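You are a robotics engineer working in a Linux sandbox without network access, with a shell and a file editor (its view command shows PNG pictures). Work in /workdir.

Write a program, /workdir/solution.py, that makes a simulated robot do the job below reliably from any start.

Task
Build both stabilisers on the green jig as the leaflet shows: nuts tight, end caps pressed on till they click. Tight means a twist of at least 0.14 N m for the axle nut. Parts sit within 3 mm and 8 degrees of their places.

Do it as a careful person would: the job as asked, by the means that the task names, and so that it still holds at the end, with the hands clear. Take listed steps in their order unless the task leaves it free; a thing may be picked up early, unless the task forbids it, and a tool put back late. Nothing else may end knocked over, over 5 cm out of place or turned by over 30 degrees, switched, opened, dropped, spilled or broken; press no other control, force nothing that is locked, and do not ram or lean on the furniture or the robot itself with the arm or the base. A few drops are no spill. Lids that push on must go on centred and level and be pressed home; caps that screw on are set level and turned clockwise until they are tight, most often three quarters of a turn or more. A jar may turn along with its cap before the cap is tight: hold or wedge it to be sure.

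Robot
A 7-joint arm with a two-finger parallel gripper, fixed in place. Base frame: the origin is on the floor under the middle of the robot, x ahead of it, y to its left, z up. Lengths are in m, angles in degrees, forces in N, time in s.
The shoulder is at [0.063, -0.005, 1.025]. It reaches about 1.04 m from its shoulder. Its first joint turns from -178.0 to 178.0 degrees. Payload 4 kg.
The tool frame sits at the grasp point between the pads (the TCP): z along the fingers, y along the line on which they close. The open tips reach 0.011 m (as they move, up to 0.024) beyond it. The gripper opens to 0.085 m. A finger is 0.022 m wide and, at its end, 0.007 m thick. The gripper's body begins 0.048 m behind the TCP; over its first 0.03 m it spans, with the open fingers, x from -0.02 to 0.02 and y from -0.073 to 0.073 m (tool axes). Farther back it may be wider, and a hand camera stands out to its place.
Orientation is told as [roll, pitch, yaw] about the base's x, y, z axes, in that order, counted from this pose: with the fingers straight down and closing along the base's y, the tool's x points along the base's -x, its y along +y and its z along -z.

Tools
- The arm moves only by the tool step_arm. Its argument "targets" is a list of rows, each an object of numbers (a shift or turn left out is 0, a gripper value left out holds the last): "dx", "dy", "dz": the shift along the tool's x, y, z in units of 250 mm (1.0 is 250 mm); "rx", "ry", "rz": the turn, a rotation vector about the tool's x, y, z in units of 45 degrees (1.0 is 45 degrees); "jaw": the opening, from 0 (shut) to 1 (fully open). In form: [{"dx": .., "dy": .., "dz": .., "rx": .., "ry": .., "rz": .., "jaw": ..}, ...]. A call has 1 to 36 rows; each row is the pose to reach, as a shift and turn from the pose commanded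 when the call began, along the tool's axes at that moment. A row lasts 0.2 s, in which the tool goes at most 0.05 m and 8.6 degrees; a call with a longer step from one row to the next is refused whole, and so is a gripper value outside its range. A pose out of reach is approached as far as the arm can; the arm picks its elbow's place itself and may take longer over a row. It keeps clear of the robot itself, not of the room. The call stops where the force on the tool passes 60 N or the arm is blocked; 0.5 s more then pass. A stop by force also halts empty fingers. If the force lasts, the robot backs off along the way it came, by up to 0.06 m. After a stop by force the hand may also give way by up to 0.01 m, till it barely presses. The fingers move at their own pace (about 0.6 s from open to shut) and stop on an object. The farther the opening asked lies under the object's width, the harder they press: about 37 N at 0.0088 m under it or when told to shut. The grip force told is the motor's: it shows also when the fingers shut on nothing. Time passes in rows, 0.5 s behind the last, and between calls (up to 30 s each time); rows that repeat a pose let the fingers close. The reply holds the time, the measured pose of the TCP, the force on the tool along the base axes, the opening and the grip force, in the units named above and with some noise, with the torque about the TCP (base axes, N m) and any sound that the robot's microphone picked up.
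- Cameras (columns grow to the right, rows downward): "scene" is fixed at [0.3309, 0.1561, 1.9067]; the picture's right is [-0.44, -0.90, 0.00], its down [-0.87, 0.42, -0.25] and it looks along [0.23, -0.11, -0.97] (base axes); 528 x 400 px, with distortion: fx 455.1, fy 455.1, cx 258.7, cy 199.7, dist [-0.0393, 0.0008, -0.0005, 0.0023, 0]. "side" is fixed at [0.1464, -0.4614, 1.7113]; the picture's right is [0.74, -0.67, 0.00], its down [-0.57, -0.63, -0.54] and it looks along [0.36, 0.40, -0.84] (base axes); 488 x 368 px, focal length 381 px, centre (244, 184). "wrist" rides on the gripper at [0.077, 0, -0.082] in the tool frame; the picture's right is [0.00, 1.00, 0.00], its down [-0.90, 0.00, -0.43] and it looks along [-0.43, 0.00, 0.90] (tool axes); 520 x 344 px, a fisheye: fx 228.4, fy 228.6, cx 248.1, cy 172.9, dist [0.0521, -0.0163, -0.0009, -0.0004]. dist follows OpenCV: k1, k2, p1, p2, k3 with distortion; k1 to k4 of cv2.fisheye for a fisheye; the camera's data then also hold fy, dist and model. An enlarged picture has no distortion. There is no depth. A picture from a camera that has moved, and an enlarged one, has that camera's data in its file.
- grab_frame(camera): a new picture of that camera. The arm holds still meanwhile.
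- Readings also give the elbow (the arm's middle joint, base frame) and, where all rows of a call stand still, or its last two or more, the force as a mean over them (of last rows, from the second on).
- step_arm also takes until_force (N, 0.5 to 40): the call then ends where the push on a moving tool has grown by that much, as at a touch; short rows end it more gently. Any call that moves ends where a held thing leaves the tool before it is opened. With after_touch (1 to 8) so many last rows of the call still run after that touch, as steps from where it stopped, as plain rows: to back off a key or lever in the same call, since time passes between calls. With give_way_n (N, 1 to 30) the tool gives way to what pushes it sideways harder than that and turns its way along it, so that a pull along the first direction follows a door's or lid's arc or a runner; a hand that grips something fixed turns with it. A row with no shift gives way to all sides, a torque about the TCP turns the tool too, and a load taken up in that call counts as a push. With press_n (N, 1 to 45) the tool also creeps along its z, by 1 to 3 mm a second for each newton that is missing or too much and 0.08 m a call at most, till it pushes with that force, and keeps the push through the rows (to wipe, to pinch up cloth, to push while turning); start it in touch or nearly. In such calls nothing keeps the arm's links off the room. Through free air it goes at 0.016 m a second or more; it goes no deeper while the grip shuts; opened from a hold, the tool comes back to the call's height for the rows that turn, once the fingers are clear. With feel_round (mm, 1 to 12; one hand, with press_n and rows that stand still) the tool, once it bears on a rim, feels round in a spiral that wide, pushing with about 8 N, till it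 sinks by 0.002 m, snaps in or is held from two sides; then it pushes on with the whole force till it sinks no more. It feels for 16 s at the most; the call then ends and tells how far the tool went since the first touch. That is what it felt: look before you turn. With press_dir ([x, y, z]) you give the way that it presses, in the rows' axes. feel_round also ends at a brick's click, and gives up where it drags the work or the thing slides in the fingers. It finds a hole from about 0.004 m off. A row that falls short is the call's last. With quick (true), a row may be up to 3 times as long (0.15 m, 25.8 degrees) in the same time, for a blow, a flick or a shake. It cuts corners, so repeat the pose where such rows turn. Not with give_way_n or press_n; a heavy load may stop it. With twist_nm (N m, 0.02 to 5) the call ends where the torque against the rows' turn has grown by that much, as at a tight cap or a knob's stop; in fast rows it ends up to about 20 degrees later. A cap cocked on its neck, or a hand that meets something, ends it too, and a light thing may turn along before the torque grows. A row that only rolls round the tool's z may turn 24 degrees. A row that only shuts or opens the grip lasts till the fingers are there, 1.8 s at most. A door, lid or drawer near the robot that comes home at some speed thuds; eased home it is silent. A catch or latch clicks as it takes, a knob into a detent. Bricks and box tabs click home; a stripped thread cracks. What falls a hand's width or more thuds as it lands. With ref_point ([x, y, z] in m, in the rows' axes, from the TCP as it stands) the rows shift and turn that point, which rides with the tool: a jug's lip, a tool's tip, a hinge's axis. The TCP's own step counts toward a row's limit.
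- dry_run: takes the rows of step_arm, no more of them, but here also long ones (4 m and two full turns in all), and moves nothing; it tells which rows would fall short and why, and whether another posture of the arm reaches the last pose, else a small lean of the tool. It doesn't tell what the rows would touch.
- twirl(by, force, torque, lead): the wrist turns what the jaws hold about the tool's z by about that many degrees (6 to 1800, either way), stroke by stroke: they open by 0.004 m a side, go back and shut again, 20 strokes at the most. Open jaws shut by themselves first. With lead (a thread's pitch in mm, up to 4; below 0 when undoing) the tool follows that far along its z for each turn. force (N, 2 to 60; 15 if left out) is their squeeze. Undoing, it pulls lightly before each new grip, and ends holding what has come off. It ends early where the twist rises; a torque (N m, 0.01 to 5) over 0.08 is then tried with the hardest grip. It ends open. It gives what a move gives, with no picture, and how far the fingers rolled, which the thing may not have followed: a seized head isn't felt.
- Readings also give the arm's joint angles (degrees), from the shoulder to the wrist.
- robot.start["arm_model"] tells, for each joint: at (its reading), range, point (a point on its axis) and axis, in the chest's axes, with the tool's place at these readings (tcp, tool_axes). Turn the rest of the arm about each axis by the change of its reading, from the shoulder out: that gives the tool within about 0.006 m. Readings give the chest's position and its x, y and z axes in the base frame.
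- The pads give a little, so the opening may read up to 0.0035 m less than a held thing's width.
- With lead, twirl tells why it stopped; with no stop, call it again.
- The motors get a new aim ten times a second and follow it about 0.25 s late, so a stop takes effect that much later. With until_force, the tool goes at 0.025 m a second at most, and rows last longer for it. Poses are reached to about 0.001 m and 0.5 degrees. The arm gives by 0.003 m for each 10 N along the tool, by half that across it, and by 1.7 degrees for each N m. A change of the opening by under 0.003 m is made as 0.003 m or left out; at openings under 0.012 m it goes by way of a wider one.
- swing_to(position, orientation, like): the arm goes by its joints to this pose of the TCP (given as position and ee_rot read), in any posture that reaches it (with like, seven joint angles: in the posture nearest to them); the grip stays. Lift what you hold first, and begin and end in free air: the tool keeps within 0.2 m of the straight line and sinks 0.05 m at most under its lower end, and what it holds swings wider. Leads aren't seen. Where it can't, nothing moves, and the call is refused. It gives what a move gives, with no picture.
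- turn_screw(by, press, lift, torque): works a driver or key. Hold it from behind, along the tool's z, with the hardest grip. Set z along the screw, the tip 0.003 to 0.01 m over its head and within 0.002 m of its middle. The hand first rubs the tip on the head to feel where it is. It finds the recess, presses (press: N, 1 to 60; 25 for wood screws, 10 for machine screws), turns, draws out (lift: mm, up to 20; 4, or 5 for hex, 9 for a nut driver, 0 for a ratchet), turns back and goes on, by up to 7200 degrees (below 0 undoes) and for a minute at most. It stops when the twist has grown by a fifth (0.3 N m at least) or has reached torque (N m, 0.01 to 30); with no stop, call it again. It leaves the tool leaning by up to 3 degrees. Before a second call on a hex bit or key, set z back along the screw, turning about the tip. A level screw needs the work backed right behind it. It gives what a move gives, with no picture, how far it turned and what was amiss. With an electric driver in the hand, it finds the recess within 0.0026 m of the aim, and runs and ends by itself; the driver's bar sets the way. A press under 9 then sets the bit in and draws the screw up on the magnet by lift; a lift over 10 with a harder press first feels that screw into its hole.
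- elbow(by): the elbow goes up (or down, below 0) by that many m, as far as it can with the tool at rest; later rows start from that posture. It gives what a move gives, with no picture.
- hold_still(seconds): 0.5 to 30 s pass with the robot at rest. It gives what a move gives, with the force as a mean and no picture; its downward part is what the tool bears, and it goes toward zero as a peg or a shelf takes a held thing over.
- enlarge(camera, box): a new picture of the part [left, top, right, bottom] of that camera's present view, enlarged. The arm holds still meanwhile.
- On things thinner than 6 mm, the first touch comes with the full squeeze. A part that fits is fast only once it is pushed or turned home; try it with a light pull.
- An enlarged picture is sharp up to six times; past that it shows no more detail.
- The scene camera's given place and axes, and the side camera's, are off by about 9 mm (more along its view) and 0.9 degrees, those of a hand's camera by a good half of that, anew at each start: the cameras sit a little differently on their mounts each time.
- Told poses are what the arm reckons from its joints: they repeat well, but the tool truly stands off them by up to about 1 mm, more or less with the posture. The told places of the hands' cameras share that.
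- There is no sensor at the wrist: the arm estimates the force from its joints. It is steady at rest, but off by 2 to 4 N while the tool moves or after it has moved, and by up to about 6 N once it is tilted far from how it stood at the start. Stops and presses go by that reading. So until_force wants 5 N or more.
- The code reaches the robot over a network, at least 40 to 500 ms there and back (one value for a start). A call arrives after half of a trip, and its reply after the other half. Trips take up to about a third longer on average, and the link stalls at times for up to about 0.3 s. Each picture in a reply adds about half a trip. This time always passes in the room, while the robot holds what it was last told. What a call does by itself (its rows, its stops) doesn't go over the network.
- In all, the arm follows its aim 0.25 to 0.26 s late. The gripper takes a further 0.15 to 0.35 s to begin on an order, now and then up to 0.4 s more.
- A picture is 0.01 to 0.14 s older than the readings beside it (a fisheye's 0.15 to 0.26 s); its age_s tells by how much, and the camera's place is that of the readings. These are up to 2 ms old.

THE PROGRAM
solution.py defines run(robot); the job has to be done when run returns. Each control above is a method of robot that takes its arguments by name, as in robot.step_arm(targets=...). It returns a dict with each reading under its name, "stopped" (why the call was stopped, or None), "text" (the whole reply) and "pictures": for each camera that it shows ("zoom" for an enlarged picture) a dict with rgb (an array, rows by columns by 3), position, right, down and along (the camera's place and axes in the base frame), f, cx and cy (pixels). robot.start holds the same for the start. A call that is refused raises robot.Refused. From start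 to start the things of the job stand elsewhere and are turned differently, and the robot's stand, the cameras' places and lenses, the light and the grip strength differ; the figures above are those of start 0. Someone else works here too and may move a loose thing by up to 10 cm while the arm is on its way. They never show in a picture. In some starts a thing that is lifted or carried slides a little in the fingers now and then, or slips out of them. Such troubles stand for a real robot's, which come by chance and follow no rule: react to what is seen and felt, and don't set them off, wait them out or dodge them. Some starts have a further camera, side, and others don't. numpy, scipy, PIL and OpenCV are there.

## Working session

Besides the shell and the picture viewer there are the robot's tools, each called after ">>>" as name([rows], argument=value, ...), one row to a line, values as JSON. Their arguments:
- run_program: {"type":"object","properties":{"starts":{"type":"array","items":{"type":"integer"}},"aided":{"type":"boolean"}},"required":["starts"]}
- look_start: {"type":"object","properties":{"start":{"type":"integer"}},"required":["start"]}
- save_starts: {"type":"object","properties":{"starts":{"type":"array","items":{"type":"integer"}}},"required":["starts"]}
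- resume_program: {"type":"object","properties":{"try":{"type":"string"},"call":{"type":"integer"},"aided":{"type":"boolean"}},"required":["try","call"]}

Start 0 reads:
t: 0.0
position: [0.3587, 0.2645, 1.0263]
ee_rot: [0.0, 0.0, 0.0]
wrist_force: [0.0, 0.0, 0.0]
moment: [0.0, 0.0, 0.0]
grip_width: 0.085
finger_force: 0.1
joint angles: [32.9, 14.3, -10.9, 94.0, 2.8, 72.0, 135.7]
elbow: [0.1488, 0.0512, 1.4329]
chest position: [-0.0001, -0.0001, 1.0246]
chest axes: [[1.0, 0.0, 0.0], [0.0, 1.0, 0.0], [0.0, 0.0, 1.0]]
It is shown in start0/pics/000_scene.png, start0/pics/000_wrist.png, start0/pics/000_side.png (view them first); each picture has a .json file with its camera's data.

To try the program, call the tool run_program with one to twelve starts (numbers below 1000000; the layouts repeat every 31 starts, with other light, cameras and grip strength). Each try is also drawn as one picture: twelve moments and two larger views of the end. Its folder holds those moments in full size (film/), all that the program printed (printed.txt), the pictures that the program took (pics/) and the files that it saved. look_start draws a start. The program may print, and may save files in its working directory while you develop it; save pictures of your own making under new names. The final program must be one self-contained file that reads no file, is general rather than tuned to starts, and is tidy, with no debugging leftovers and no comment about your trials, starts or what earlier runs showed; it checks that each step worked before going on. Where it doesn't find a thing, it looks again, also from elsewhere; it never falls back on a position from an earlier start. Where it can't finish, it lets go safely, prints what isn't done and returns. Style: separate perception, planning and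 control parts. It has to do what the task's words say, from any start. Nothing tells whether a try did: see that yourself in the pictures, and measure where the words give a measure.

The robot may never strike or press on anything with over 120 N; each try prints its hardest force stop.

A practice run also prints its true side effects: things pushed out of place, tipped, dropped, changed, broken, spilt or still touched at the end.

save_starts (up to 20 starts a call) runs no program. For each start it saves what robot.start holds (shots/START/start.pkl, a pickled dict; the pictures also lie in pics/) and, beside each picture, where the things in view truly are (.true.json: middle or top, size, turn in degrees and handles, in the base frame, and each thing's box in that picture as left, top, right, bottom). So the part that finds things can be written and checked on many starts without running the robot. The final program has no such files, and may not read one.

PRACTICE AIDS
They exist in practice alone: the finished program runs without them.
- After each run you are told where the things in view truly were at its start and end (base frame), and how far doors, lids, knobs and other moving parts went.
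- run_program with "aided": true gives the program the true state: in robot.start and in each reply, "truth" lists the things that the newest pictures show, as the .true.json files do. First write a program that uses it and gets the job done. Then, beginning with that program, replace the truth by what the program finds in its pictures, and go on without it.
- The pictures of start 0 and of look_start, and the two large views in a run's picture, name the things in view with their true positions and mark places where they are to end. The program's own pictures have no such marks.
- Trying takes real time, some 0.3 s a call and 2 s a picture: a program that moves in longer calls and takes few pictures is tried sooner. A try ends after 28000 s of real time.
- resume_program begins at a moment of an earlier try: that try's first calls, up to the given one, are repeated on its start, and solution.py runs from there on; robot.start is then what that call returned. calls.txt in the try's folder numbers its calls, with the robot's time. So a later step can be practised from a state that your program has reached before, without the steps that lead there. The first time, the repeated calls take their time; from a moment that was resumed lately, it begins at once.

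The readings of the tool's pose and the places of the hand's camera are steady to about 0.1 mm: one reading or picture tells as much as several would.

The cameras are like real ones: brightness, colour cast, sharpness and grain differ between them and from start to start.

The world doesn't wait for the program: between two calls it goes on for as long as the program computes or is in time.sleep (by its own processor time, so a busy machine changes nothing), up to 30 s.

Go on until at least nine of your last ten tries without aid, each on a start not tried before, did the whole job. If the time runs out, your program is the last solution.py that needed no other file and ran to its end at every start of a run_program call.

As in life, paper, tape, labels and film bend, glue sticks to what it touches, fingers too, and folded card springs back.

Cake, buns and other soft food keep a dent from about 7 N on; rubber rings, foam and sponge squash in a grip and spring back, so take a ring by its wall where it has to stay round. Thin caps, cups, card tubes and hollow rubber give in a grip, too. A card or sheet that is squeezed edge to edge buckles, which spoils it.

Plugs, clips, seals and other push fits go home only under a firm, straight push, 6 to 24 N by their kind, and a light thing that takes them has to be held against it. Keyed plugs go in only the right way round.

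```bash
cd /workdir && ls -laR . | head -50 && cat start0/pics/*.json
```

```text
.:
total 16
drwxr-xr-x  4 agent agent 4096 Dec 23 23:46 .
drwxr-xr-x 22 root  root  4096 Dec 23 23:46 ..
drwxr-xr-x  2 agent agent 4096 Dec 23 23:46 pics
drwxr-xr-x  3 agent agent 4096 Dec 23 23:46 start0

./pics:
total 8
drwxr-xr-x 2 agent agent 4096 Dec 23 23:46 .
drwxr-xr-x 4 agent agent 4096 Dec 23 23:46 ..

./start0:
total 12
drwxr-xr-x 3 agent agent 4096 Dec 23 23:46 .
drwxr-xr-x 4 agent agent 4096 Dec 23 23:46 ..
drwxr-xr-x 2 agent agent 4096 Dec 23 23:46 pics

./start0/pics:
total 996
drwxr-xr-x 2 agent agent   4096 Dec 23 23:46 .
drwxr-xr-x 3 agent agent   4096 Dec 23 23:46 ..
-rw-r--r-- 1 agent agent    277 Jan  1  1970 000_scene.json
-rw-r--r-- 1 agent agent 373486 Jan  1  1970 000_scene.png
-rw-r--r-- 1 agent agent    198 Jan  1  1970 000_side.json
-rw-r--r-- 1 agent agent 337335 Jan  1  1970 000_side.png
-rw-r--r-- 1 agent agent    273 Jan  1  1970 000_wrist.json
-rw-r--r-- 1 agent agent 278790 Jan  1  1970 000_wrist.png
{"position": [0.3309, 0.1561, 1.9067], "right": [-0.437, -0.8994, 0.0], "down": [-0.8705, 0.4229, -0.2519], "along": [0.2265, -0.1101, -0.9678], "f": 455.1, "cx": 258.7, "cy": 199.7, "fy": 455.1, "dist": [-0.0393, 0.0008, -0.0005, 0.0023, 0], "model": "radial", "age_s": 0.018}{"position": [0.1464, -0.4614, 1.7113], "right": [0.742, -0.6704, 0.0], "down": [-0.5657, -0.6262, -0.5365], "along": [0.3597, 0.3981, -0.8439], "f": 381.3, "cx": 244.0, "cy": 184.0, "age_s": 0.028}{"position": [0.2814, 0.2649, 1.1073], "right": [-0.0004, 1.0, -0.0006], "down": [0.903, 0.0007, 0.4298], "along": [0.4298, -0.0003, -0.903], "f": 228.4, "cx": 248.1, "cy": 172.9, "fy": 228.6, "dist": [0.0521, -0.0163, -0.0009, -0.0004], "model": "fisheye", "age_s": 0.158}
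```

View /workdir/start0/pics/000_scene.png

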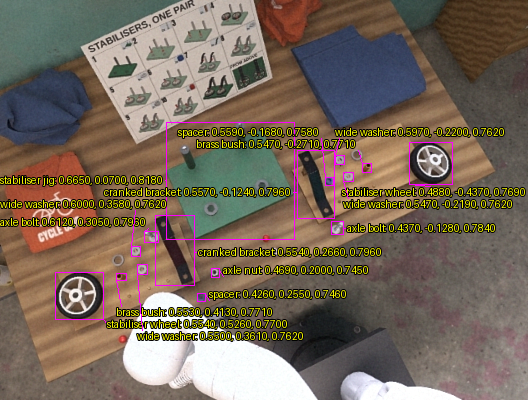

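View /workdir/start0/pics/000_wrist.png

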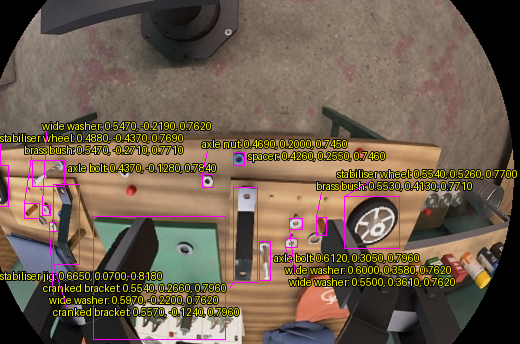

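View /workdir/start0/pics/000_side.png

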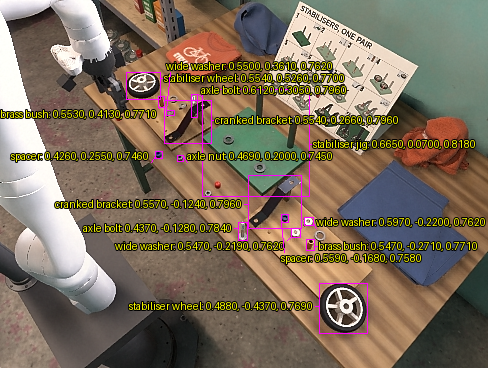

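>>> save_starts(starts=[0,1,2,3,4,5,6,7,8,9,10,11,12,13,14,15,16,17,18,19])

```text
shots/0: start.pkl, pics/000_scene.true.json, pics/000_wrist.true.json, pics/000_side.true.json
shots/1: start.pkl, pics/000_scene.true.json, pics/000_wrist.true.json, pics/000_side.true.json
shots/2: start.pkl, pics/000_scene.true.json, pics/000_wrist.true.json, pics/000_side.true.json
shots/3: start.pkl, pics/000_scene.true.json, pics/000_wrist.true.json, pics/000_side.true.json
shots/4: start.pkl, pics/000_scene.true.json, pics/000_wrist.true.json, pics/000_side.true.json
shots/5: start.pkl, pics/000_scene.true.json, pics/000_wrist.true.json, pics/000_side.true.json
shots/6: start.pkl, pics/000_scene.true.json, pics/000_wrist.true.json, pics/000_side.true.json
shots/7: start.pkl, pics/000_scene.true.json, pics/000_wrist.true.json, pics/000_side.true.json
shots/8: start.pkl, pics/000_scene.true.json, pics/000_wrist.true.json, pics/000_side.true.json
shots/9: start.pkl, pics/000_scene.true.json, pics/000_wrist.true.json, pics/000_side.true.json
shots/10: start.pkl, pics/000_scene.true.json, pics/000_wrist.true.json, pics/000_side.true.json
shots/11: start.pkl, pics/000_scene.true.json, pics/000_wrist.true.json, pics/000_side.true.json
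shots/12: start.pkl, pics/000_scene.true.json, pics/000_wrist.true.json, pics/000_side.true.json
shots/13: start.pkl, pics/000_scene.true.json, pics/000_wrist.true.json, pics/000_side.true.json
shots/14: start.pkl, pics/000_scene.true.json, pics/000_wrist.true.json, pics/000_side.true.json
shots/15: start.pkl, pics/000_scene.true.json, pics/000_wrist.true.json, pics/000_side.true.json
shots/16: start.pkl, pics/000_scene.true.json, pics/000_wrist.true.json, pics/000_side.true.json
shots/17: start.pkl, pics/000_scene.true.json, pics/000_wrist.true.json, pics/000_side.true.json
shots/18: start.pkl, pics/000_scene.true.json, pics/000_wrist.true.json, pics/000_side.true.json
shots/19: start.pkl, pics/000_scene.true.json, pics/000_wrist.true.json, pics/000_side.true.json
```

```bash
cd /workdir && cat > solution.py <<'EOF'
import numpy as np
from PIL import Image
def run(robot):
    s = robot.start
    print({k:(v if k not in('pictures',) else None) for k,v in s.items()})
    print([m for m in dir(robot) if not m.startswith('_')])
    for cam,box in [('scene',[70,0,290,150]),('scene',[80,10,190,95]),('scene',[170,0,280,85]),('scene',[95,65,205,150]),('scene',[170,30,280,115]),('side',[270,0,430,160]),('side',[280,0,360,80]),('side',[340,30,420,110]),('side',[270,60,350,140]),('side',[320,80,400,160]),
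       ('scene',[150,110,310,245]),('scene',[40,200,240,360]),('scene',[280,110,470,250]),('side',[190,90,330,230]),('side',[110,60,230,180]),('side',[190,160,380,340])]:
        r = robot.enlarge(camera=cam, box=box)
        print(r['text'])
EOF
nproc; free -g; python3 -V; pip list 2>/dev/null
```

```text
2
               total        used        free      shared  buff/cache   available
Mem:               3           0           3           0           0           3
Swap:              0           0           0
Python 3.13.15
```

>>> run_program(starts=[0], aided=true)

```text
start 0: the program ran to its end; ended at 4 s after 16 calls; force stops 0; side effects: none; picture: runs/002_start0/film.png
truly, at the start (base frame, m): stabiliser jig middle [0.665, 0.07, 0.818], turned -90.0 degrees; axle bolt middle [0.612, 0.305, 0.796], turned -22.0 degrees; brass bush middle [0.553, 0.413, 0.771], turned -93.0 degrees; stabiliser wheel middle [0.554, 0.526, 0.77], turned -173.0 degrees; wide washer middle [0.6, 0.358, 0.762], turned -93.0 degrees; wide washer middle [0.55, 0.361, 0.762], turned -93.0 degrees; spacer middle [0.426, 0.255, 0.746], turned 11.0 degrees; cranked bracket middle [0.554, 0.266, 0.796], turned -93.0 degrees; axle bolt middle [0.437, -0.128, 0.784], turned 107.0 degrees; brass bush middle [0.547, -0.271, 0.771], turned -90.0 degrees; stabiliser wheel middle [0.488, -0.437, 0.769], turned 63.0 degrees; wide washer middle [0.597, -0.22, 0.762], turned -90.0 degrees; wide washer middle [0.547, -0.219, 0.762], turned -90.0 degrees; spacer middle [0.559, -0.168, 0.758], turned -86.0 degrees; cranked bracket middle [0.557, -0.124, 0.796], turned -90.0 degrees; axle nut middle [0.469, 0.2, 0.745], turned 56.0 degrees
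truly, at the end (base frame, m): stabiliser jig middle [0.665, 0.07, 0.818], turned -90.0 degrees; axle bolt middle [0.612, 0.305, 0.796], turned -22.0 degrees; brass bush middle [0.553, 0.413, 0.771], turned -93.0 degrees; stabiliser wheel middle [0.554, 0.526, 0.77], turned -173.0 degrees; wide washer middle [0.6, 0.358, 0.762], turned -93.0 degrees; wide washer middle [0.55, 0.361, 0.762], turned -93.0 degrees; spacer middle [0.426, 0.255, 0.746], turned 11.0 degrees; cranked bracket middle [0.554, 0.266, 0.796], turned -93.0 degrees; axle bolt middle [0.437, -0.128, 0.784], turned 107.0 degrees; brass bush middle [0.547, -0.271, 0.771], turned -90.0 degrees; stabiliser wheel middle [0.488, -0.437, 0.769], turned 63.0 degrees; wide washer middle [0.597, -0.22, 0.762], turned -90.0 degrees; wide washer middle [0.547, -0.219, 0.762], turned -90.0 degrees; spacer middle [0.559, -0.168, 0.758], turned -86.0 degrees; cranked bracket middle [0.557, -0.124, 0.796], turned -90.0 degrees; axle nut middle [0.469, 0.2, 0.745], turned 56.0 degrees
0.547, -0.271, 0.771], 'size': [0.014, 0.013, 0.038], 'yaw': -90.0, 'tilt': 0, 'foot_top_z': [0.752, 0.79]}, {'name': 'stabiliser wheel', 'centre': [0.488, -0.437, 0.769], 'size': [0.115, 0.115, 0.037], 'yaw': 63.0, 'tilt': 10, 'foot_top_z': [0.736, 0.801]}, {'name': 'wide washer', 'centre': [0.597, -0.22, 0.762], 'size': [0.024, 0.024, 0.002], 'yaw': -90.0, 'tilt': 0, 'foot_top_z': [0.761, 0.763]}, {'name': 'wide washer', 'centre': [0.547, -0.219, 0.762], 'size': [0.024, 0.024, 0.002], 'yaw': -90.0, 'tilt': 0, 'foot_top_z': [0.761, 0.763]}, {'name': 'spacer', 'centre': [0.559, -0.168, 0.758], 'size': [0.019, 0.019, 0.012], 'yaw': -86.0, 'tilt': 0, 'foot_top_z': [0.752, 0.764]}, {'name': 'cranked bracket', 'centre': [0.557, -0.124, 0.796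], 'size': [0.03, 0.166, 0.064], 'yaw': -90.0, 'tilt': 0, 'foot_top_z': [0.764, 0.828]}, {'name': 'axle nut', 'centre': [0.469, 0.2, 0.745], 'size': [0.017, 0.02, 0.01], 'yaw': 56.0, 'tilt': 0, 'foot_top_z': [0.74, 0.75]}], 'pictures': None, 'arm_model': {'at': [32.89, 14.33, -10.86, 93.98, 2.83, 72.0, 135.72], 'range': [[-175.0, 175.0], [-126.0, 126.0], [-175.0, 175.0], [2.0, 145.0], [-175.0, 175.0], [-117.0, 117.0], [-175.0, 175.0]], 'point': [[0.06, 0.0, -0.1284], [0.0629, -0.0045, 0.0], [0.1101, 0.0184, 0.2038], [0.1495, 0.0513, 0.408], [0.287, 0.1943, 0.3437], [0.3589, 0.2648, 0.3109], [0.3588, 0.2648, 0.1435]], 'axis': [[0.0, 0.0, 1.0], [-0.543, 0.8397, 0.0], [-0.2079, -0.1344, -0.9689], [-0.6865, 0.7256, 0.0466], [-0.6807, -0.6639, 0.3097], [-0.6983, 0.7158, -0.0003], [0.0002, 0.0007, 1.0]], 'slides': [False, False, False, False, False, False, False], 'tcp': [0.3587, 0.2647, 0.0014], 'tool_axes': [[-1.0, -0.0002, 0.0002], [-0.0002, 1.0, -0.0007], [-0.0002, -0.0007, -1.0]]}}
['Refused', 'start']
2.36 times; it has an f, cx and cy of its own
4.57 times; it has an f, cx and cy of its own
4.61 times; it has an f, cx and cy of its own
4.63 times; it has an f, cx and cy of its own
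4.63 times; it has an f, cx and cy of its own
2.30 times; it has an f, cx and cy of its own
4.60 times; it has an f, cx and cy of its own
4.60 times; it has an f, cx and cy of its own
4.60 times; it has an f, cx and cy of its own
4.60 times; it has an f, cx and cy of its own
2.94 times; it has an f, cx and cy of its own
2.45 times; it has an f, cx and cy of its own
2.76 times; it has an f, cx and cy of its own
2.63 times; it has an f, cx and cy of its own
3.07 times; it has an f, cx and cy of its own
2.04 times; it has an f, cx and cy of its own
```

```bash
cd /workdir && ls -R runs | head -80; cat runs/002_start0/printed.txt | head -c 7000; cat shots/0/pics/000_scene.true.json
```

```text
runs:
002_start0

runs/002_start0:
calls.txt
film
film.png
pics
printed.txt
solution.py

runs/002_start0/film:
00_0s.png
01_0s.png
02_0s.png
03_0s.png
04_0s.png
05_0s.png
06_4s.png
07_4s.png
08_4s.png
09_4s.png
10_4s.png
11_4s.png

runs/002_start0/pics:
000_scene.json
000_scene.png
000_side.json
000_side.png
000_wrist.json
000_wrist.png
001_zoom.json
001_zoom.png
002_zoom.json
002_zoom.png
003_zoom.json
003_zoom.png
004_zoom.json
004_zoom.png
005_zoom.json
005_zoom.png
006_zoom.json
006_zoom.png
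007_zoom.json
007_zoom.png
008_zoom.json
008_zoom.png
009_zoom.json
009_zoom.png
010_zoom.json
010_zoom.png
011_zoom.json
011_zoom.png
012_zoom.json
012_zoom.png
013_zoom.json
013_zoom.png
014_zoom.json
014_zoom.png
015_zoom.json
015_zoom.png
016_zoom.json
016_zoom.png
{'stopped': None, 'text': 't: 0.0\nposition: [0.3587, 0.2645, 1.0263]\nee_rot: [0.0, 0.0, 0.0]\nwrist_force: [0.0, 0.0, 0.0]\nmoment: [0.0, 0.0, 0.0]\ngrip_width: 0.085\nfinger_force: 0.1\njoint angles: [32.9, 14.3, -10.9, 94.0, 2.8, 72.0, 135.7]\nelbow: [0.1488, 0.0512, 1.4329]\nchest position: [-0.0001, -0.0001, 1.0246]\nchest axes: [[1.0, 0.0, 0.0], [0.0, 1.0, 0.0], [0.0, 0.0, 1.0]]', 't': 0.0, 'position': [0.3587, 0.2645, 1.0263], 'ee_rot': [0.0, 0.0, 0.0], 'wrist_force': [0.0, 0.0, 0.0], 'moment': [0.0, 0.0, 0.0], 'grip_width': 0.085, 'finger_force': 0.1, 'joint angles': [32.9, 14.3, -10.9, 94.0, 2.8, 72.0, 135.7], 'elbow': [0.1488, 0.0512, 1.4329], 'chest position': [-0.0001, -0.0001, 1.0246], 'chest axes': [[1.0, 0.0, 0.0], [0.0, 1.0, 0.0], [0.0, 0.0, 1.0]], 'truth': [{'name': 'stabiliser jig', 'centre': [0.665, 0.07, 0.818], 'size': [0.28, 0.2, 0.156], 'yaw': -90.0, 'tilt': 0, 'foot_top_z': [0.74, 0.896]}, {'name': 'axle bolt', 'centre': [0.612, 0.305, 0.796], 'size': [0.023, 0.023, 0.089], 'yaw': -22.0, 'tilt': 0, 'foot_top_z': [0.752, 0.841]}, {'name': 'brass bush', 'centre': [0.553, 0.413, 0.771], 'size': [0.014, 0.013, 0.038], 'yaw': -93.0, 'tilt': 0, 'foot_top_z': [0.752, 0.79]}, {'name': 'stabiliser wheel', 'centre': [0.554, 0.526, 0.77], 'size': [0.115, 0.115, 0.037], 'yaw': -173.0, 'tilt': 0, 'foot_top_z': [0.752, 0.789]}, {'name': 'wide washer', 'centre': [0.6, 0.358, 0.762], 'size': [0.024, 0.024, 0.002], 'yaw': -93.0, 'tilt': 0, 'foot_top_z': [0.761, 0.763]}, {'name': 'wide washer', 'centre':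 [0.55, 0.361, 0.762], 'size': [0.024, 0.024, 0.002], 'yaw': -93.0, 'tilt': 0, 'foot_top_z': [0.761, 0.763]}, {'name': 'spacer', 'centre': [0.426, 0.255, 0.746], 'size': [0.019, 0.019, 0.012], 'yaw': 11.0, 'tilt': 0, 'foot_top_z': [0.74, 0.752]}, {'name': 'cranked bracket', 'centre': [0.554, 0.266, 0.796], 'size': [0.03, 0.166, 0.064], 'yaw': -93.0, 'tilt': 0, 'foot_top_z': [0.764, 0.828]}, {'name': 'axle bolt', 'centre': [0.437, -0.128, 0.784], 'size': [0.023, 0.023, 0.089], 'yaw': 107.0, 'tilt': 0, 'foot_top_z': [0.74, 0.829]}, {'name': 'brass bush', 'centre': [0.547, -0.271, 0.771], 'size': [0.014, 0.013, 0.038], 'yaw': -90.0, 'tilt': 0, 'foot_top_z': [0.752, 0.79]}, {'name': 'stabiliser wheel', 'centre': [0.488, -0.437, 0.769], 'size': [0.115, 0.115, 0.037], 'yaw': 63.0, 'tilt': 10, 'foot_top_z': [0.736, 0.801]}, {'name': 'wide washer', 'centre': [0.597, -0.22, 0.762], 'size': [0.024, 0.024, 0.002], 'yaw': -90.0, 'tilt': 0, 'foot_top_z': [0.761, 0.763]}, {'name': 'wide washer', 'centre': [0.547, -0.219, 0.762], 'size': [0.024, 0.024, 0.002], 'yaw': -90.0, 'tilt': 0, 'foot_top_z': [0.761, 0.763]}, {'name': 'spacer', 'centre': [0.559, -0.168, 0.758], 'size': [0.019, 0.019, 0.012], 'yaw': -86.0, 'tilt': 0, 'foot_top_z': [0.752, 0.764]}, {'name': 'cranked bracket', 'centre': [0.557, -0.124, 0.796], 'size': [0.03, 0.166, 0.064], 'yaw': -90.0, 'tilt': 0, 'foot_top_z': [0.764, 0.828]}, {'name': 'axle nut', 'centre': [0.469, 0.2, 0.745], 'size': [0.017, 0.02, 0.01], 'yaw': 56.0, 'tilt': 0, 'foot_top_z': [0.74, 0.75]}], 'pictures': None, 'arm_model': {'at': [32.89, 14.33, -10.86, 93.98, 2.83, 72.0, 135.72], 'range': [[-175.0, 175.0], [-126.0, 126.0], [-175.0, 175.0], [2.0, 145.0], [-175.0, 175.0], [-117.0, 117.0], [-175.0, 175.0]], 'point': [[0.06, 0.0, -0.1284], [0.0629, -0.0045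, 0.0], [0.1101, 0.0184, 0.2038], [0.1495, 0.0513, 0.408], [0.287, 0.1943, 0.3437], [0.3589, 0.2648, 0.3109], [0.3588, 0.2648, 0.1435]], 'axis': [[0.0, 0.0, 1.0], [-0.543, 0.8397, 0.0], [-0.2079, -0.1344, -0.9689], [-0.6865, 0.7256, 0.0466], [-0.6807, -0.6639, 0.3097], [-0.6983, 0.7158, -0.0003], [0.0002, 0.0007, 1.0]], 'slides': [False, False, False, False, False, False, False], 'tcp': [0.3587, 0.2647, 0.0014], 'tool_axes': [[-1.0, -0.0002, 0.0002], [-0.0002, 1.0, -0.0007], [-0.0002, -0.0007, -1.0]]}}
['Refused', 'start']
2.36 times; it has an f, cx and cy of its own
4.57 times; it has an f, cx and cy of its own
4.61 times; it has an f, cx and cy of its own
4.63 times; it has an f, cx and cy of its own
4.63 times; it has an f, cx and cy of its own
2.30 times; it has an f, cx and cy of its own
4.60 times; it has an f, cx and cy of its own
4.60 times; it has an f, cx and cy of its own
4.60 times; it has an f, cx and cy of its own
4.60 times; it has an f, cx and cy of its own
2.94 times; it has an f, cx and cy of its own
2.45 times; it has an f, cx and cy of its own
2.76 times; it has an f, cx and cy of its own
2.63 times; it has an f, cx and cy of its own
3.07 times; it has an f, cx and cy of its own
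2.04 times; it has an f, cx and cy of its own
{"time_s": 0.0, "things": [{"name": "stabiliser jig", "centre": [0.665, 0.07, 0.818], "size": [0.28, 0.2, 0.156], "yaw": -90.0, "tilt": 0, "foot_top_z": [0.74, 0.896], "box": [166, 122, 294, 239]}, {"name": "axle bolt", "centre": [0.612, 0.305, 0.796], "size": [0.023, 0.023, 0.089], "yaw": -22.0, "tilt": 0, "foot_top_z": [0.752, 0.841], "box": [144, 231, 158, 242]}, {"name": "brass bush", "centre": [0.553, 0.413, 0.771], "size": [0.014, 0.013, 0.038], "yaw": -93.0, "tilt": 0, "foot_top_z": [0.752, 0.79], "box": [116, 273, 126, 280]}, {"name": "stabiliser wheel", "centre": [0.554, 0.526, 0.77], "size": [0.115, 0.115, 0.037], "yaw": -173.0, "tilt": 0, "foot_top_z": [0.752, 0.789], "box": [55, 272, 103, 319]}, {"name": "wide washer", "centre": [0.6, 0.358, 0.762], "size": [0.024, 0.024, 0.002], "yaw": -93.0, "tilt": 0, "foot_top_z": [0.761, 0.763], "box": [131, 246, 140, 256]}, {"name": "wide washer", "centre": [0.55, 0.361, 0.762], "size": [0.024, 0.024, 0.002], "yaw": -93.0, "tilt": 0, "foot_top_z": [0.761, 0.763], "box": [137, 264, 147, 274]}, {"name": "spacer", "centre": [0.426, 0.255, 0.746], "size": [0.019, 0.019, 0.012], "yaw": 11.0, "tilt": 0, "foot_top_z": [0.74, 0.752], "box": [197, 293, 205, 301]}, {"name": "cranked bracket", "centre": [0.554, 0.266, 0.796], "size": [0.03, 0.166, 0.064], "yaw": -93.0, "tilt": 0, "foot_top_z": [0.764, 0.828], "box": [155, 215, 194, 285]}, {"name": "axle bolt", "centre": [0.437, -0.128, 0.784], "size": [0.023, 0.023, 0.089], "yaw": 107.0, "tilt": 0, "foot_top_z": [0.74, 0.829], "box": [331, 221, 343, 234]}, {"name": "brass bush", "centre": [0.547, -0.271, 0.771], "size": [0.014, 0.013, 0.038], "yaw": -90.0, "tilt": 0, "foot_top_z": [0.752, 0.79], "box": [362, 163, 371, 172]}, {"name": "stabiliser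 wheel", "centre": [0.488, -0.437, 0.769], "size": [0.115, 0.115, 0.037], "yaw": 63.0, "tilt": 10, "foot_top_z": [0.736, 0.801], "box": [409, 142, 452, 184]}, {"name": "wide washer", "centre": [0.597, -0.22, 0.762], "size": [0.024, 0.024, 0.002], "yaw": -90.0, "tilt": 0, "foot_top_z": [0.761, 0.763], "box": [335, 155, 344, 164]}, {"name": "wide washer", "centre": [0.547, -0.219, 0.762], "size": [0.024, 0.024, 0.002], "yaw": -90.0, "tilt": 0, "foot_top_z": [0.761, 0.763], "box": [343, 172, 353, 181]}, {"name": "spacer", "centre": [0.559, -0.168, 0.758], "size": [0.019, 0.019, 0.012], "yaw": -86.0, "tilt": 0, "foot_top_z": [0.752, 0.764], "box": [325, 177, 333, 185]}, {"name": "cranked bracket", "centre": [0.557, -0.124, 0.796], "size": [0.03, 0.166, 0.064], "yaw": -90.0, "tilt": 0, "foot_top_z": [0.764, 0.828], "box": [297, 150, 334, 218]}, {"name": "axle nut", "centre": [0.469, 0.2, 0.745], "size": [0.017, 0.02, 0.01], "yaw": 56.0, "tilt": 0, "foot_top_z": [0.74, 0.75], "box": [211, 268, 219, 277]}]}
```

View /workdir/runs/002_start0/pics/001_zoom.png

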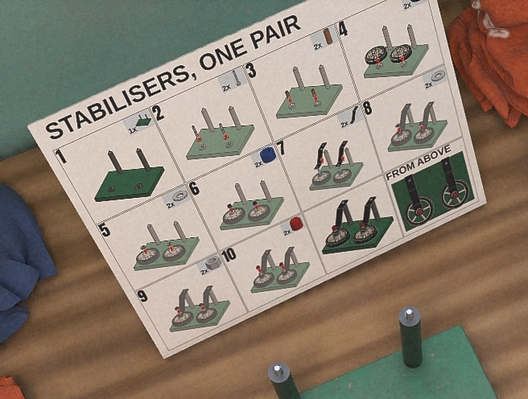

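```bash
cd /workdir && mkdir -p tools tmp && cat > tools/mont.py <<'EOF'
import sys
from PIL import Image, ImageDraw
def mont(files,out,cols=2,scale=1.0,label=True):
    ims=[Image.open(f).convert('RGB') for f in files]
    ims=[i.resize((int(i.width*scale),int(i.height*scale)),Image.LANCZOS) for i in ims]
    w=max(i.width for i in ims);h=max(i.height for i in ims)
    rows=(len(ims)+cols-1)//cols
    M=Image.new('RGB',(w*cols,h*rows))
    for k,i in enumerate(ims):
        M.paste(i,((k%cols)*w,(k//cols)*h))
        if label: ImageDraw.Draw(M).text(((k%cols)*w+3,(k//cols)*h+3),'/'.join(files[k].split('/')[-3::2]),fill=(255,255,0))
    M.save(out)
if __name__=='__main__':
    mont(sys.argv[4:],sys.argv[1],int(sys.argv[2]),float(sys.argv[3]))
EOF
P=runs/002_start0/pics; python3 tools/mont.py tmp/a.png 2 1.8 $P/00{2,3,4,5}_zoom.png; python3 tools/mont.py tmp/b.png 3 1.3 $P/01{1,2,3,4,5,6}_zoom.png
```

```text
(no output)
```

View /workdir/tmp/a.png

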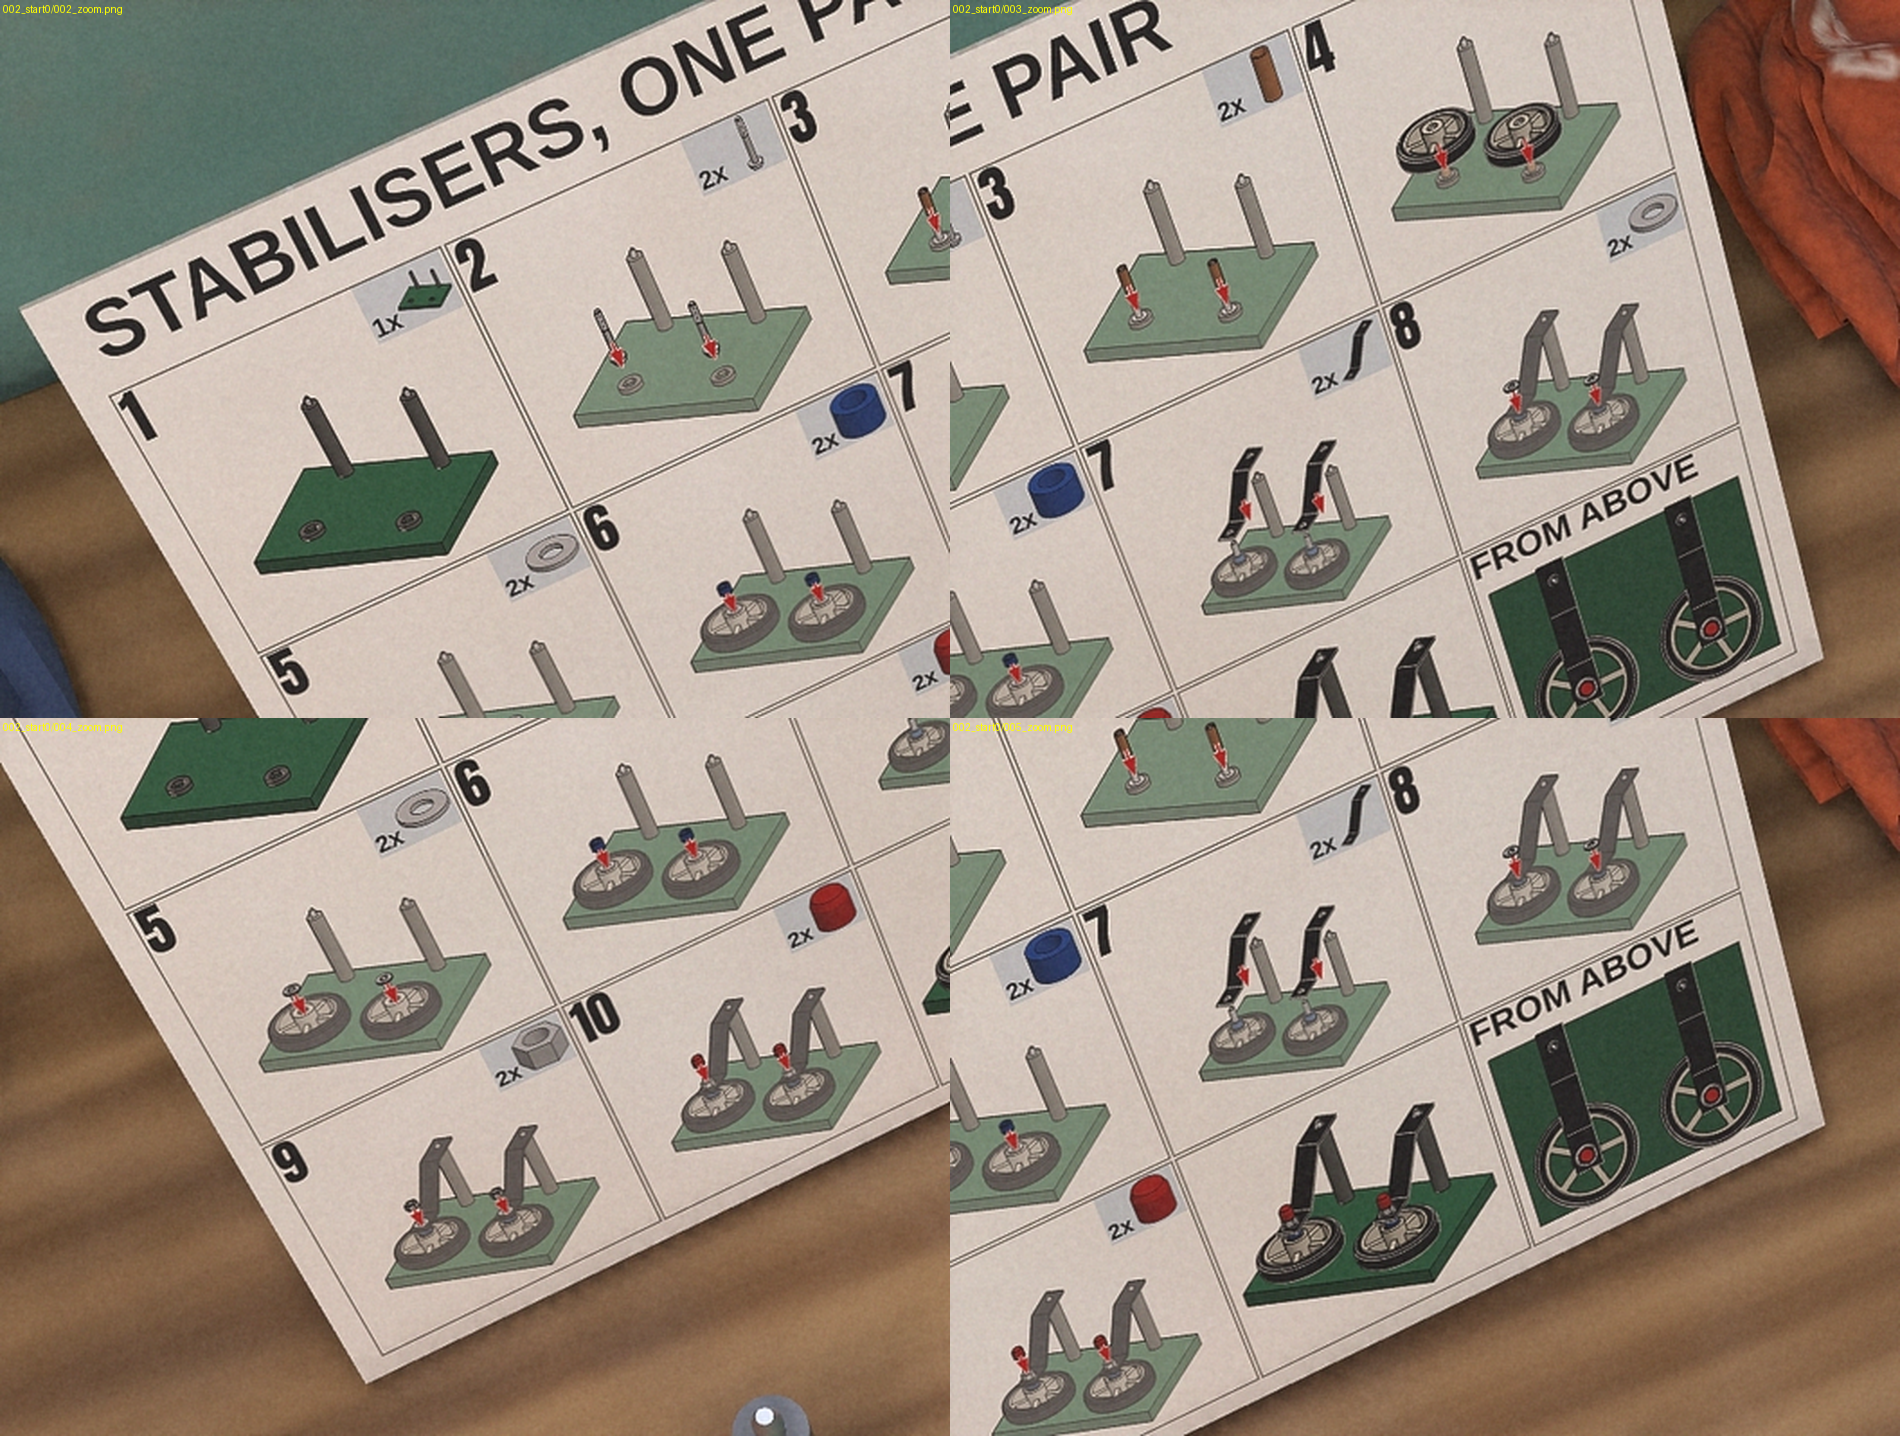

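View /workdir/tmp/b.png

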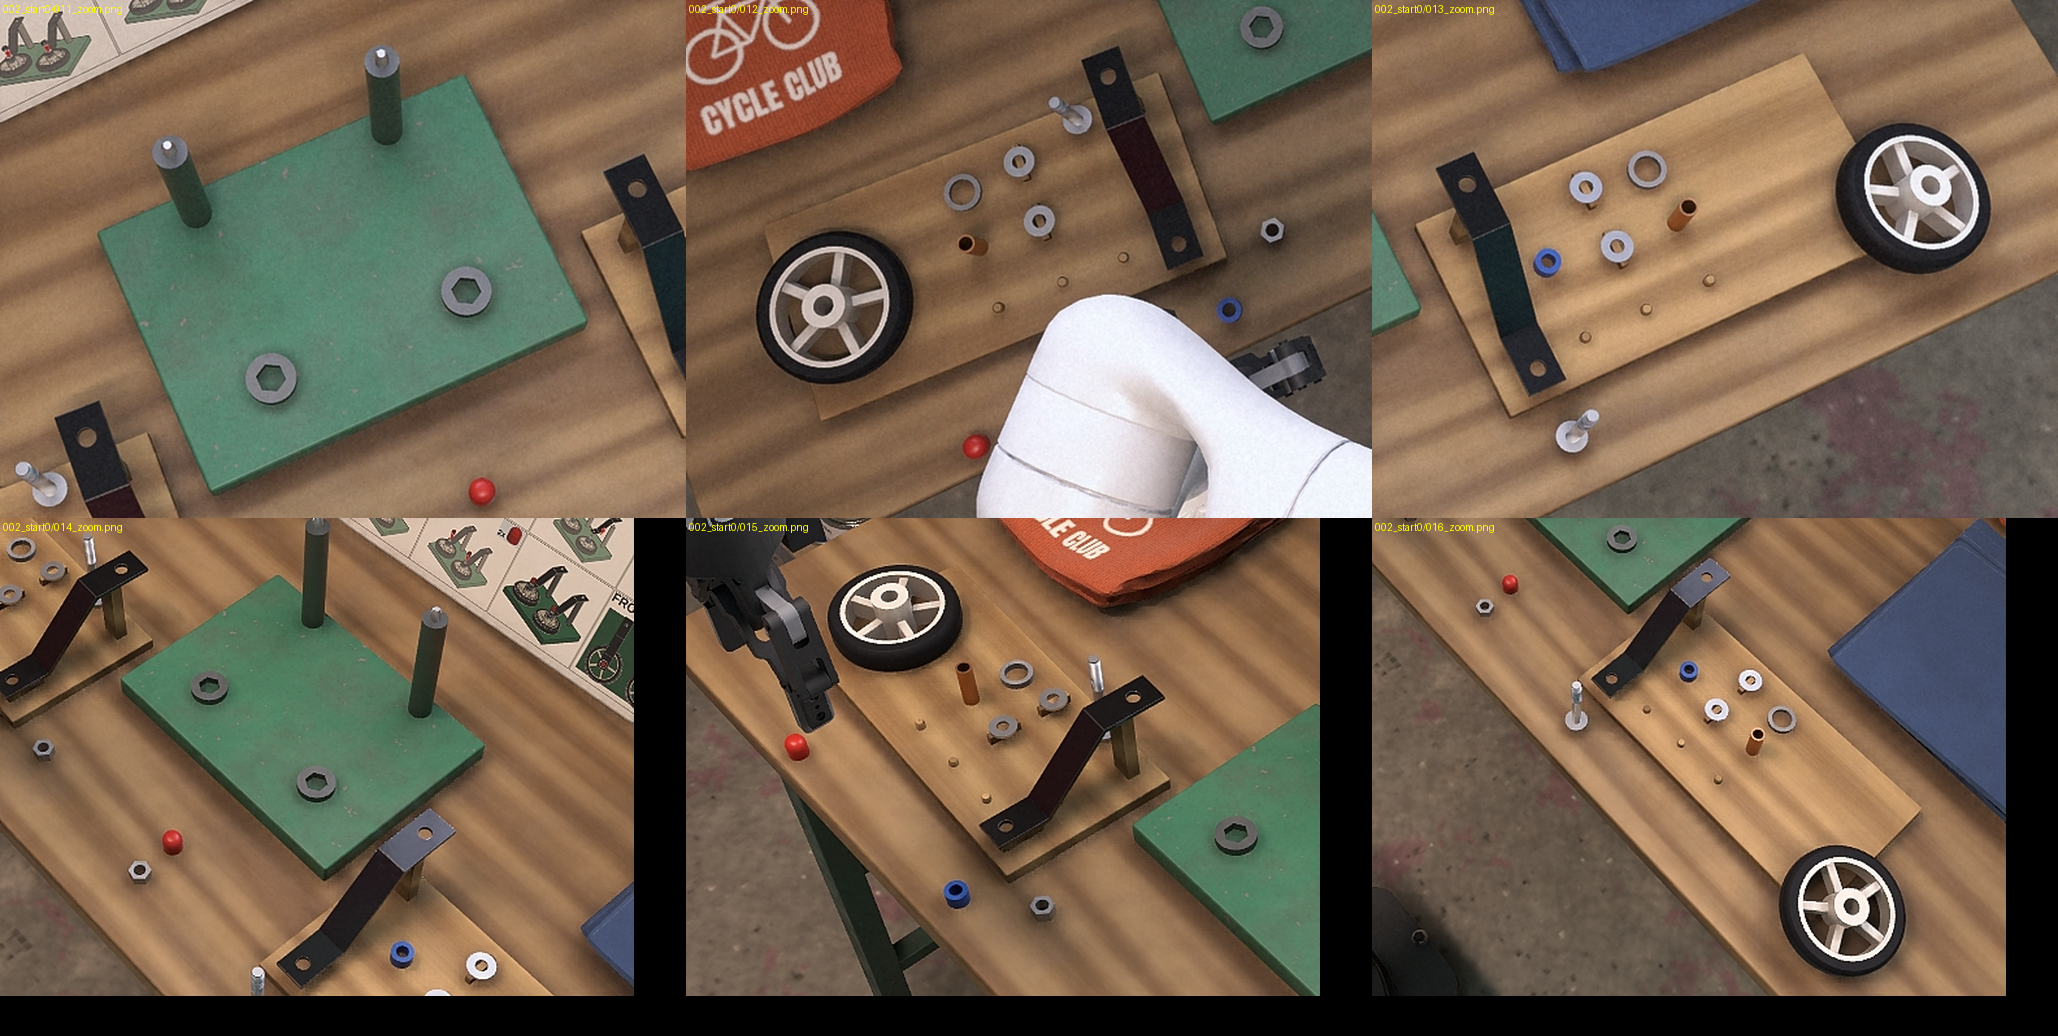

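```bash
cd /workdir && python3 tools/mont.py tmp/a.png 4 0.95 $(for i in 0 1 2 3 4 5 6 7 8 9 10 11; do echo shots/$i/pics/000_scene.png; done); python3 tools/mont.py tmp/b.png 4 0.95 $(for i in 12 13 14 15 16 17 18 19; do echo shots/$i/pics/000_scene.png; done); cat > tools/truth.py <<'EOF'
import json,glob,sys
def truth(s):
    T={}
    for f in sorted(glob.glob(f'/workdir/shots/{s}/pics/*.true.json')):
        for t in json.load(open(f))['things']:
            T[(t['name'],tuple(t['centre']))]=t
    return [T[k] for k in sorted(T)]
if __name__=='__main__':
    import collections
    names=sys.argv[1].split(',')
    for s in range(20):
        T=truth(s)
        print(s,len(T),' | '.join(f"{t['name'].split()[-1]} {t['centre']} {t['yaw']:.0f} {t['tilt']}" for t in T if t['name'].split()[-1] in names))
EOF
python3 tools/truth.py jig,wheel,bracket
```

```text
0 16 bracket [0.554, 0.266, 0.796] -93 0 | bracket [0.557, -0.124, 0.796] -90 0 | jig [0.665, 0.07, 0.818] -90 0 | wheel [0.488, -0.437, 0.769] 63 10 | wheel [0.554, 0.526, 0.77] -173 0
1 16 bracket [0.135, 0.551, 0.796] -33 0 | bracket [0.413, 0.229, 0.796] -45 0 | jig [0.35, 0.449, 0.818] -45 0 | wheel [-0.139, 0.708, 0.768] 40 10 | wheel [0.618, -0.034, 0.766] -142 8
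2 16 bracket [0.13, 0.512, 0.796] -45 0 | bracket [0.425, 0.236, 0.796] -43 0 | jig [0.35, 0.449, 0.818] -45 0 | wheel [-0.115, 0.735, 0.766] -104 8 | wheel [0.635, -0.018, 0.767] -14 8
3 16 bracket [0.225, 0.561, 0.796] -46 0 | bracket [0.527, 0.278, 0.796] -43 0 | jig [0.456, 0.484, 0.818] -45 0 | wheel [-0.024, 0.697, 0.77] -118 0 | wheel [0.636, 0.054, 0.77] 41 0
4 16 bracket [0.273, 0.572, 0.796] -45 0 | bracket [0.563, 0.3, 0.796] -42 0 | jig [0.491, 0.52, 0.818] -45 0 | wheel [0.081, 0.761, 0.77] -71 0 | wheel [0.72, 0.095, 0.77] 47 0
5 16 bracket [0.236, 0.618, 0.796] -45 0 | bracket [0.523, 0.344, 0.796] -43 0 | jig [0.456, 0.555, 0.818] -45 0 | wheel [0.01, 0.789, 0.77] -148 0 | wheel [0.714, 0.11, 0.77] 176 0
6 16 bracket [0.604, 0.32, 0.796] -90 0 | bracket [0.612, -0.084, 0.796] -86 0 | jig [0.715, 0.12, 0.818] -90 0 | wheel [0.598, -0.407, 0.767] 5 9 | wheel [0.639, 0.641, 0.767] 82 9
7 16 bracket [0.277, 0.578, 0.796] -46 0 | bracket [0.566, 0.32, 0.796] -47 0 | jig [0.491, 0.52, 0.818] -45 0 | wheel [0.107, 0.74, 0.77] -46 0 | wheel [0.771, 0.074, 0.767] 119 9
8 16 bracket [0.496, 0.31, 0.796] -88 0 | bracket [0.514, -0.079, 0.796] -89 0 | jig [0.615, 0.12, 0.818] -90 0 | wheel [0.441, 0.613, 0.77] 120 12 | wheel [0.481, -0.4, 0.767] 43 9
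9 16 bracket [0.236, 0.477, 0.796] -45 0 | bracket [0.519, 0.194, 0.796] -45 0 | jig [0.456, 0.414, 0.818] -45 0 | wheel [0.05, 0.674, 0.77] 50 0 | wheel [0.658, -0.023, 0.77] -166 0
10 16 bracket [0.272, 0.512, 0.796] -45 0 | bracket [0.551, 0.236, 0.796] -44 0 | jig [0.491, 0.449, 0.818] -45 0 | wheel [0.122, 0.707, 0.77] -119 0 | wheel [0.741, 0.02, 0.77] -61 0
11 16 bracket [0.165, 0.547, 0.796] -45 0 | bracket [0.455, 0.279, 0.796] -44 0 | jig [0.385, 0.484, 0.818] -45 0 | wheel [-0.086, 0.767, 0.766] 70 8 | wheel [0.649, 0.056, 0.77] 138 0
12 16 bracket [0.201, 0.512, 0.796] -45 0 | bracket [0.484, 0.229, 0.796] -45 0 | jig [0.421, 0.449, 0.818] -45 0 | wheel [-0.063, 0.66, 0.77] -2 0 | wheel [0.677, -0.024, 0.768] -144 10
13 16 bracket [0.229, 0.549, 0.796] -48 0 | bracket [0.519, 0.264, 0.796] -45 0 | jig [0.456, 0.484, 0.818] -45 0 | wheel [-0.009, 0.75, 0.769] 68 11 | wheel [0.614, 0.02, 0.768] 61 10
14 16 bracket [0.216, 0.625, 0.796] -51 0 | bracket [0.519, 0.335, 0.796] -45 0 | jig [0.456, 0.555, 0.818] -45 0 | wheel [-0.005, 0.734, 0.768] -56 10 | wheel [0.679, 0.163, 0.77] -45 0
15 16 bracket [0.238, 0.537, 0.796] -46 0 | bracket [0.515, 0.266, 0.796] -42 0 | jig [0.456, 0.484, 0.818] -45 0 | wheel [0.017, 0.784, 0.766] 38 8 | wheel [0.684, 0.102, 0.77] -42 0
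16 16 bracket [0.205, 0.547, 0.796] -50 0 | bracket [0.521, 0.271, 0.796] -44 0 | jig [0.456, 0.484, 0.818] -45 0 | wheel [0.004, 0.776, 0.77] 91 12 | wheel [0.692, 0.032, 0.77] -117 0
17 16 bracket [0.504, -0.13, 0.796] -90 0 | bracket [0.504, 0.27, 0.796] -90 0 | jig [0.615, 0.07, 0.818] -90 0 | wheel [0.495, -0.365, 0.77] -90 0 | wheel [0.521, 0.577, 0.77] 51 12
18 16 bracket [0.454, -0.08, 0.796] -90 0 | bracket [0.454, 0.32, 0.796] -90 0 | jig [0.565, 0.12, 0.818] -90 0 | wheel [0.419, 0.624, 0.77] 51 12 | wheel [0.445, -0.315, 0.77] -90 0
19 16 bracket [0.201, 0.583, 0.796] -45 0 | bracket [0.494, 0.306, 0.796] -45 0 | jig [0.421, 0.52, 0.818] -45 0 | wheel [0.031, 0.823, 0.77] -138 0 | wheel [0.655, 0.134, 0.77] -45 0
```

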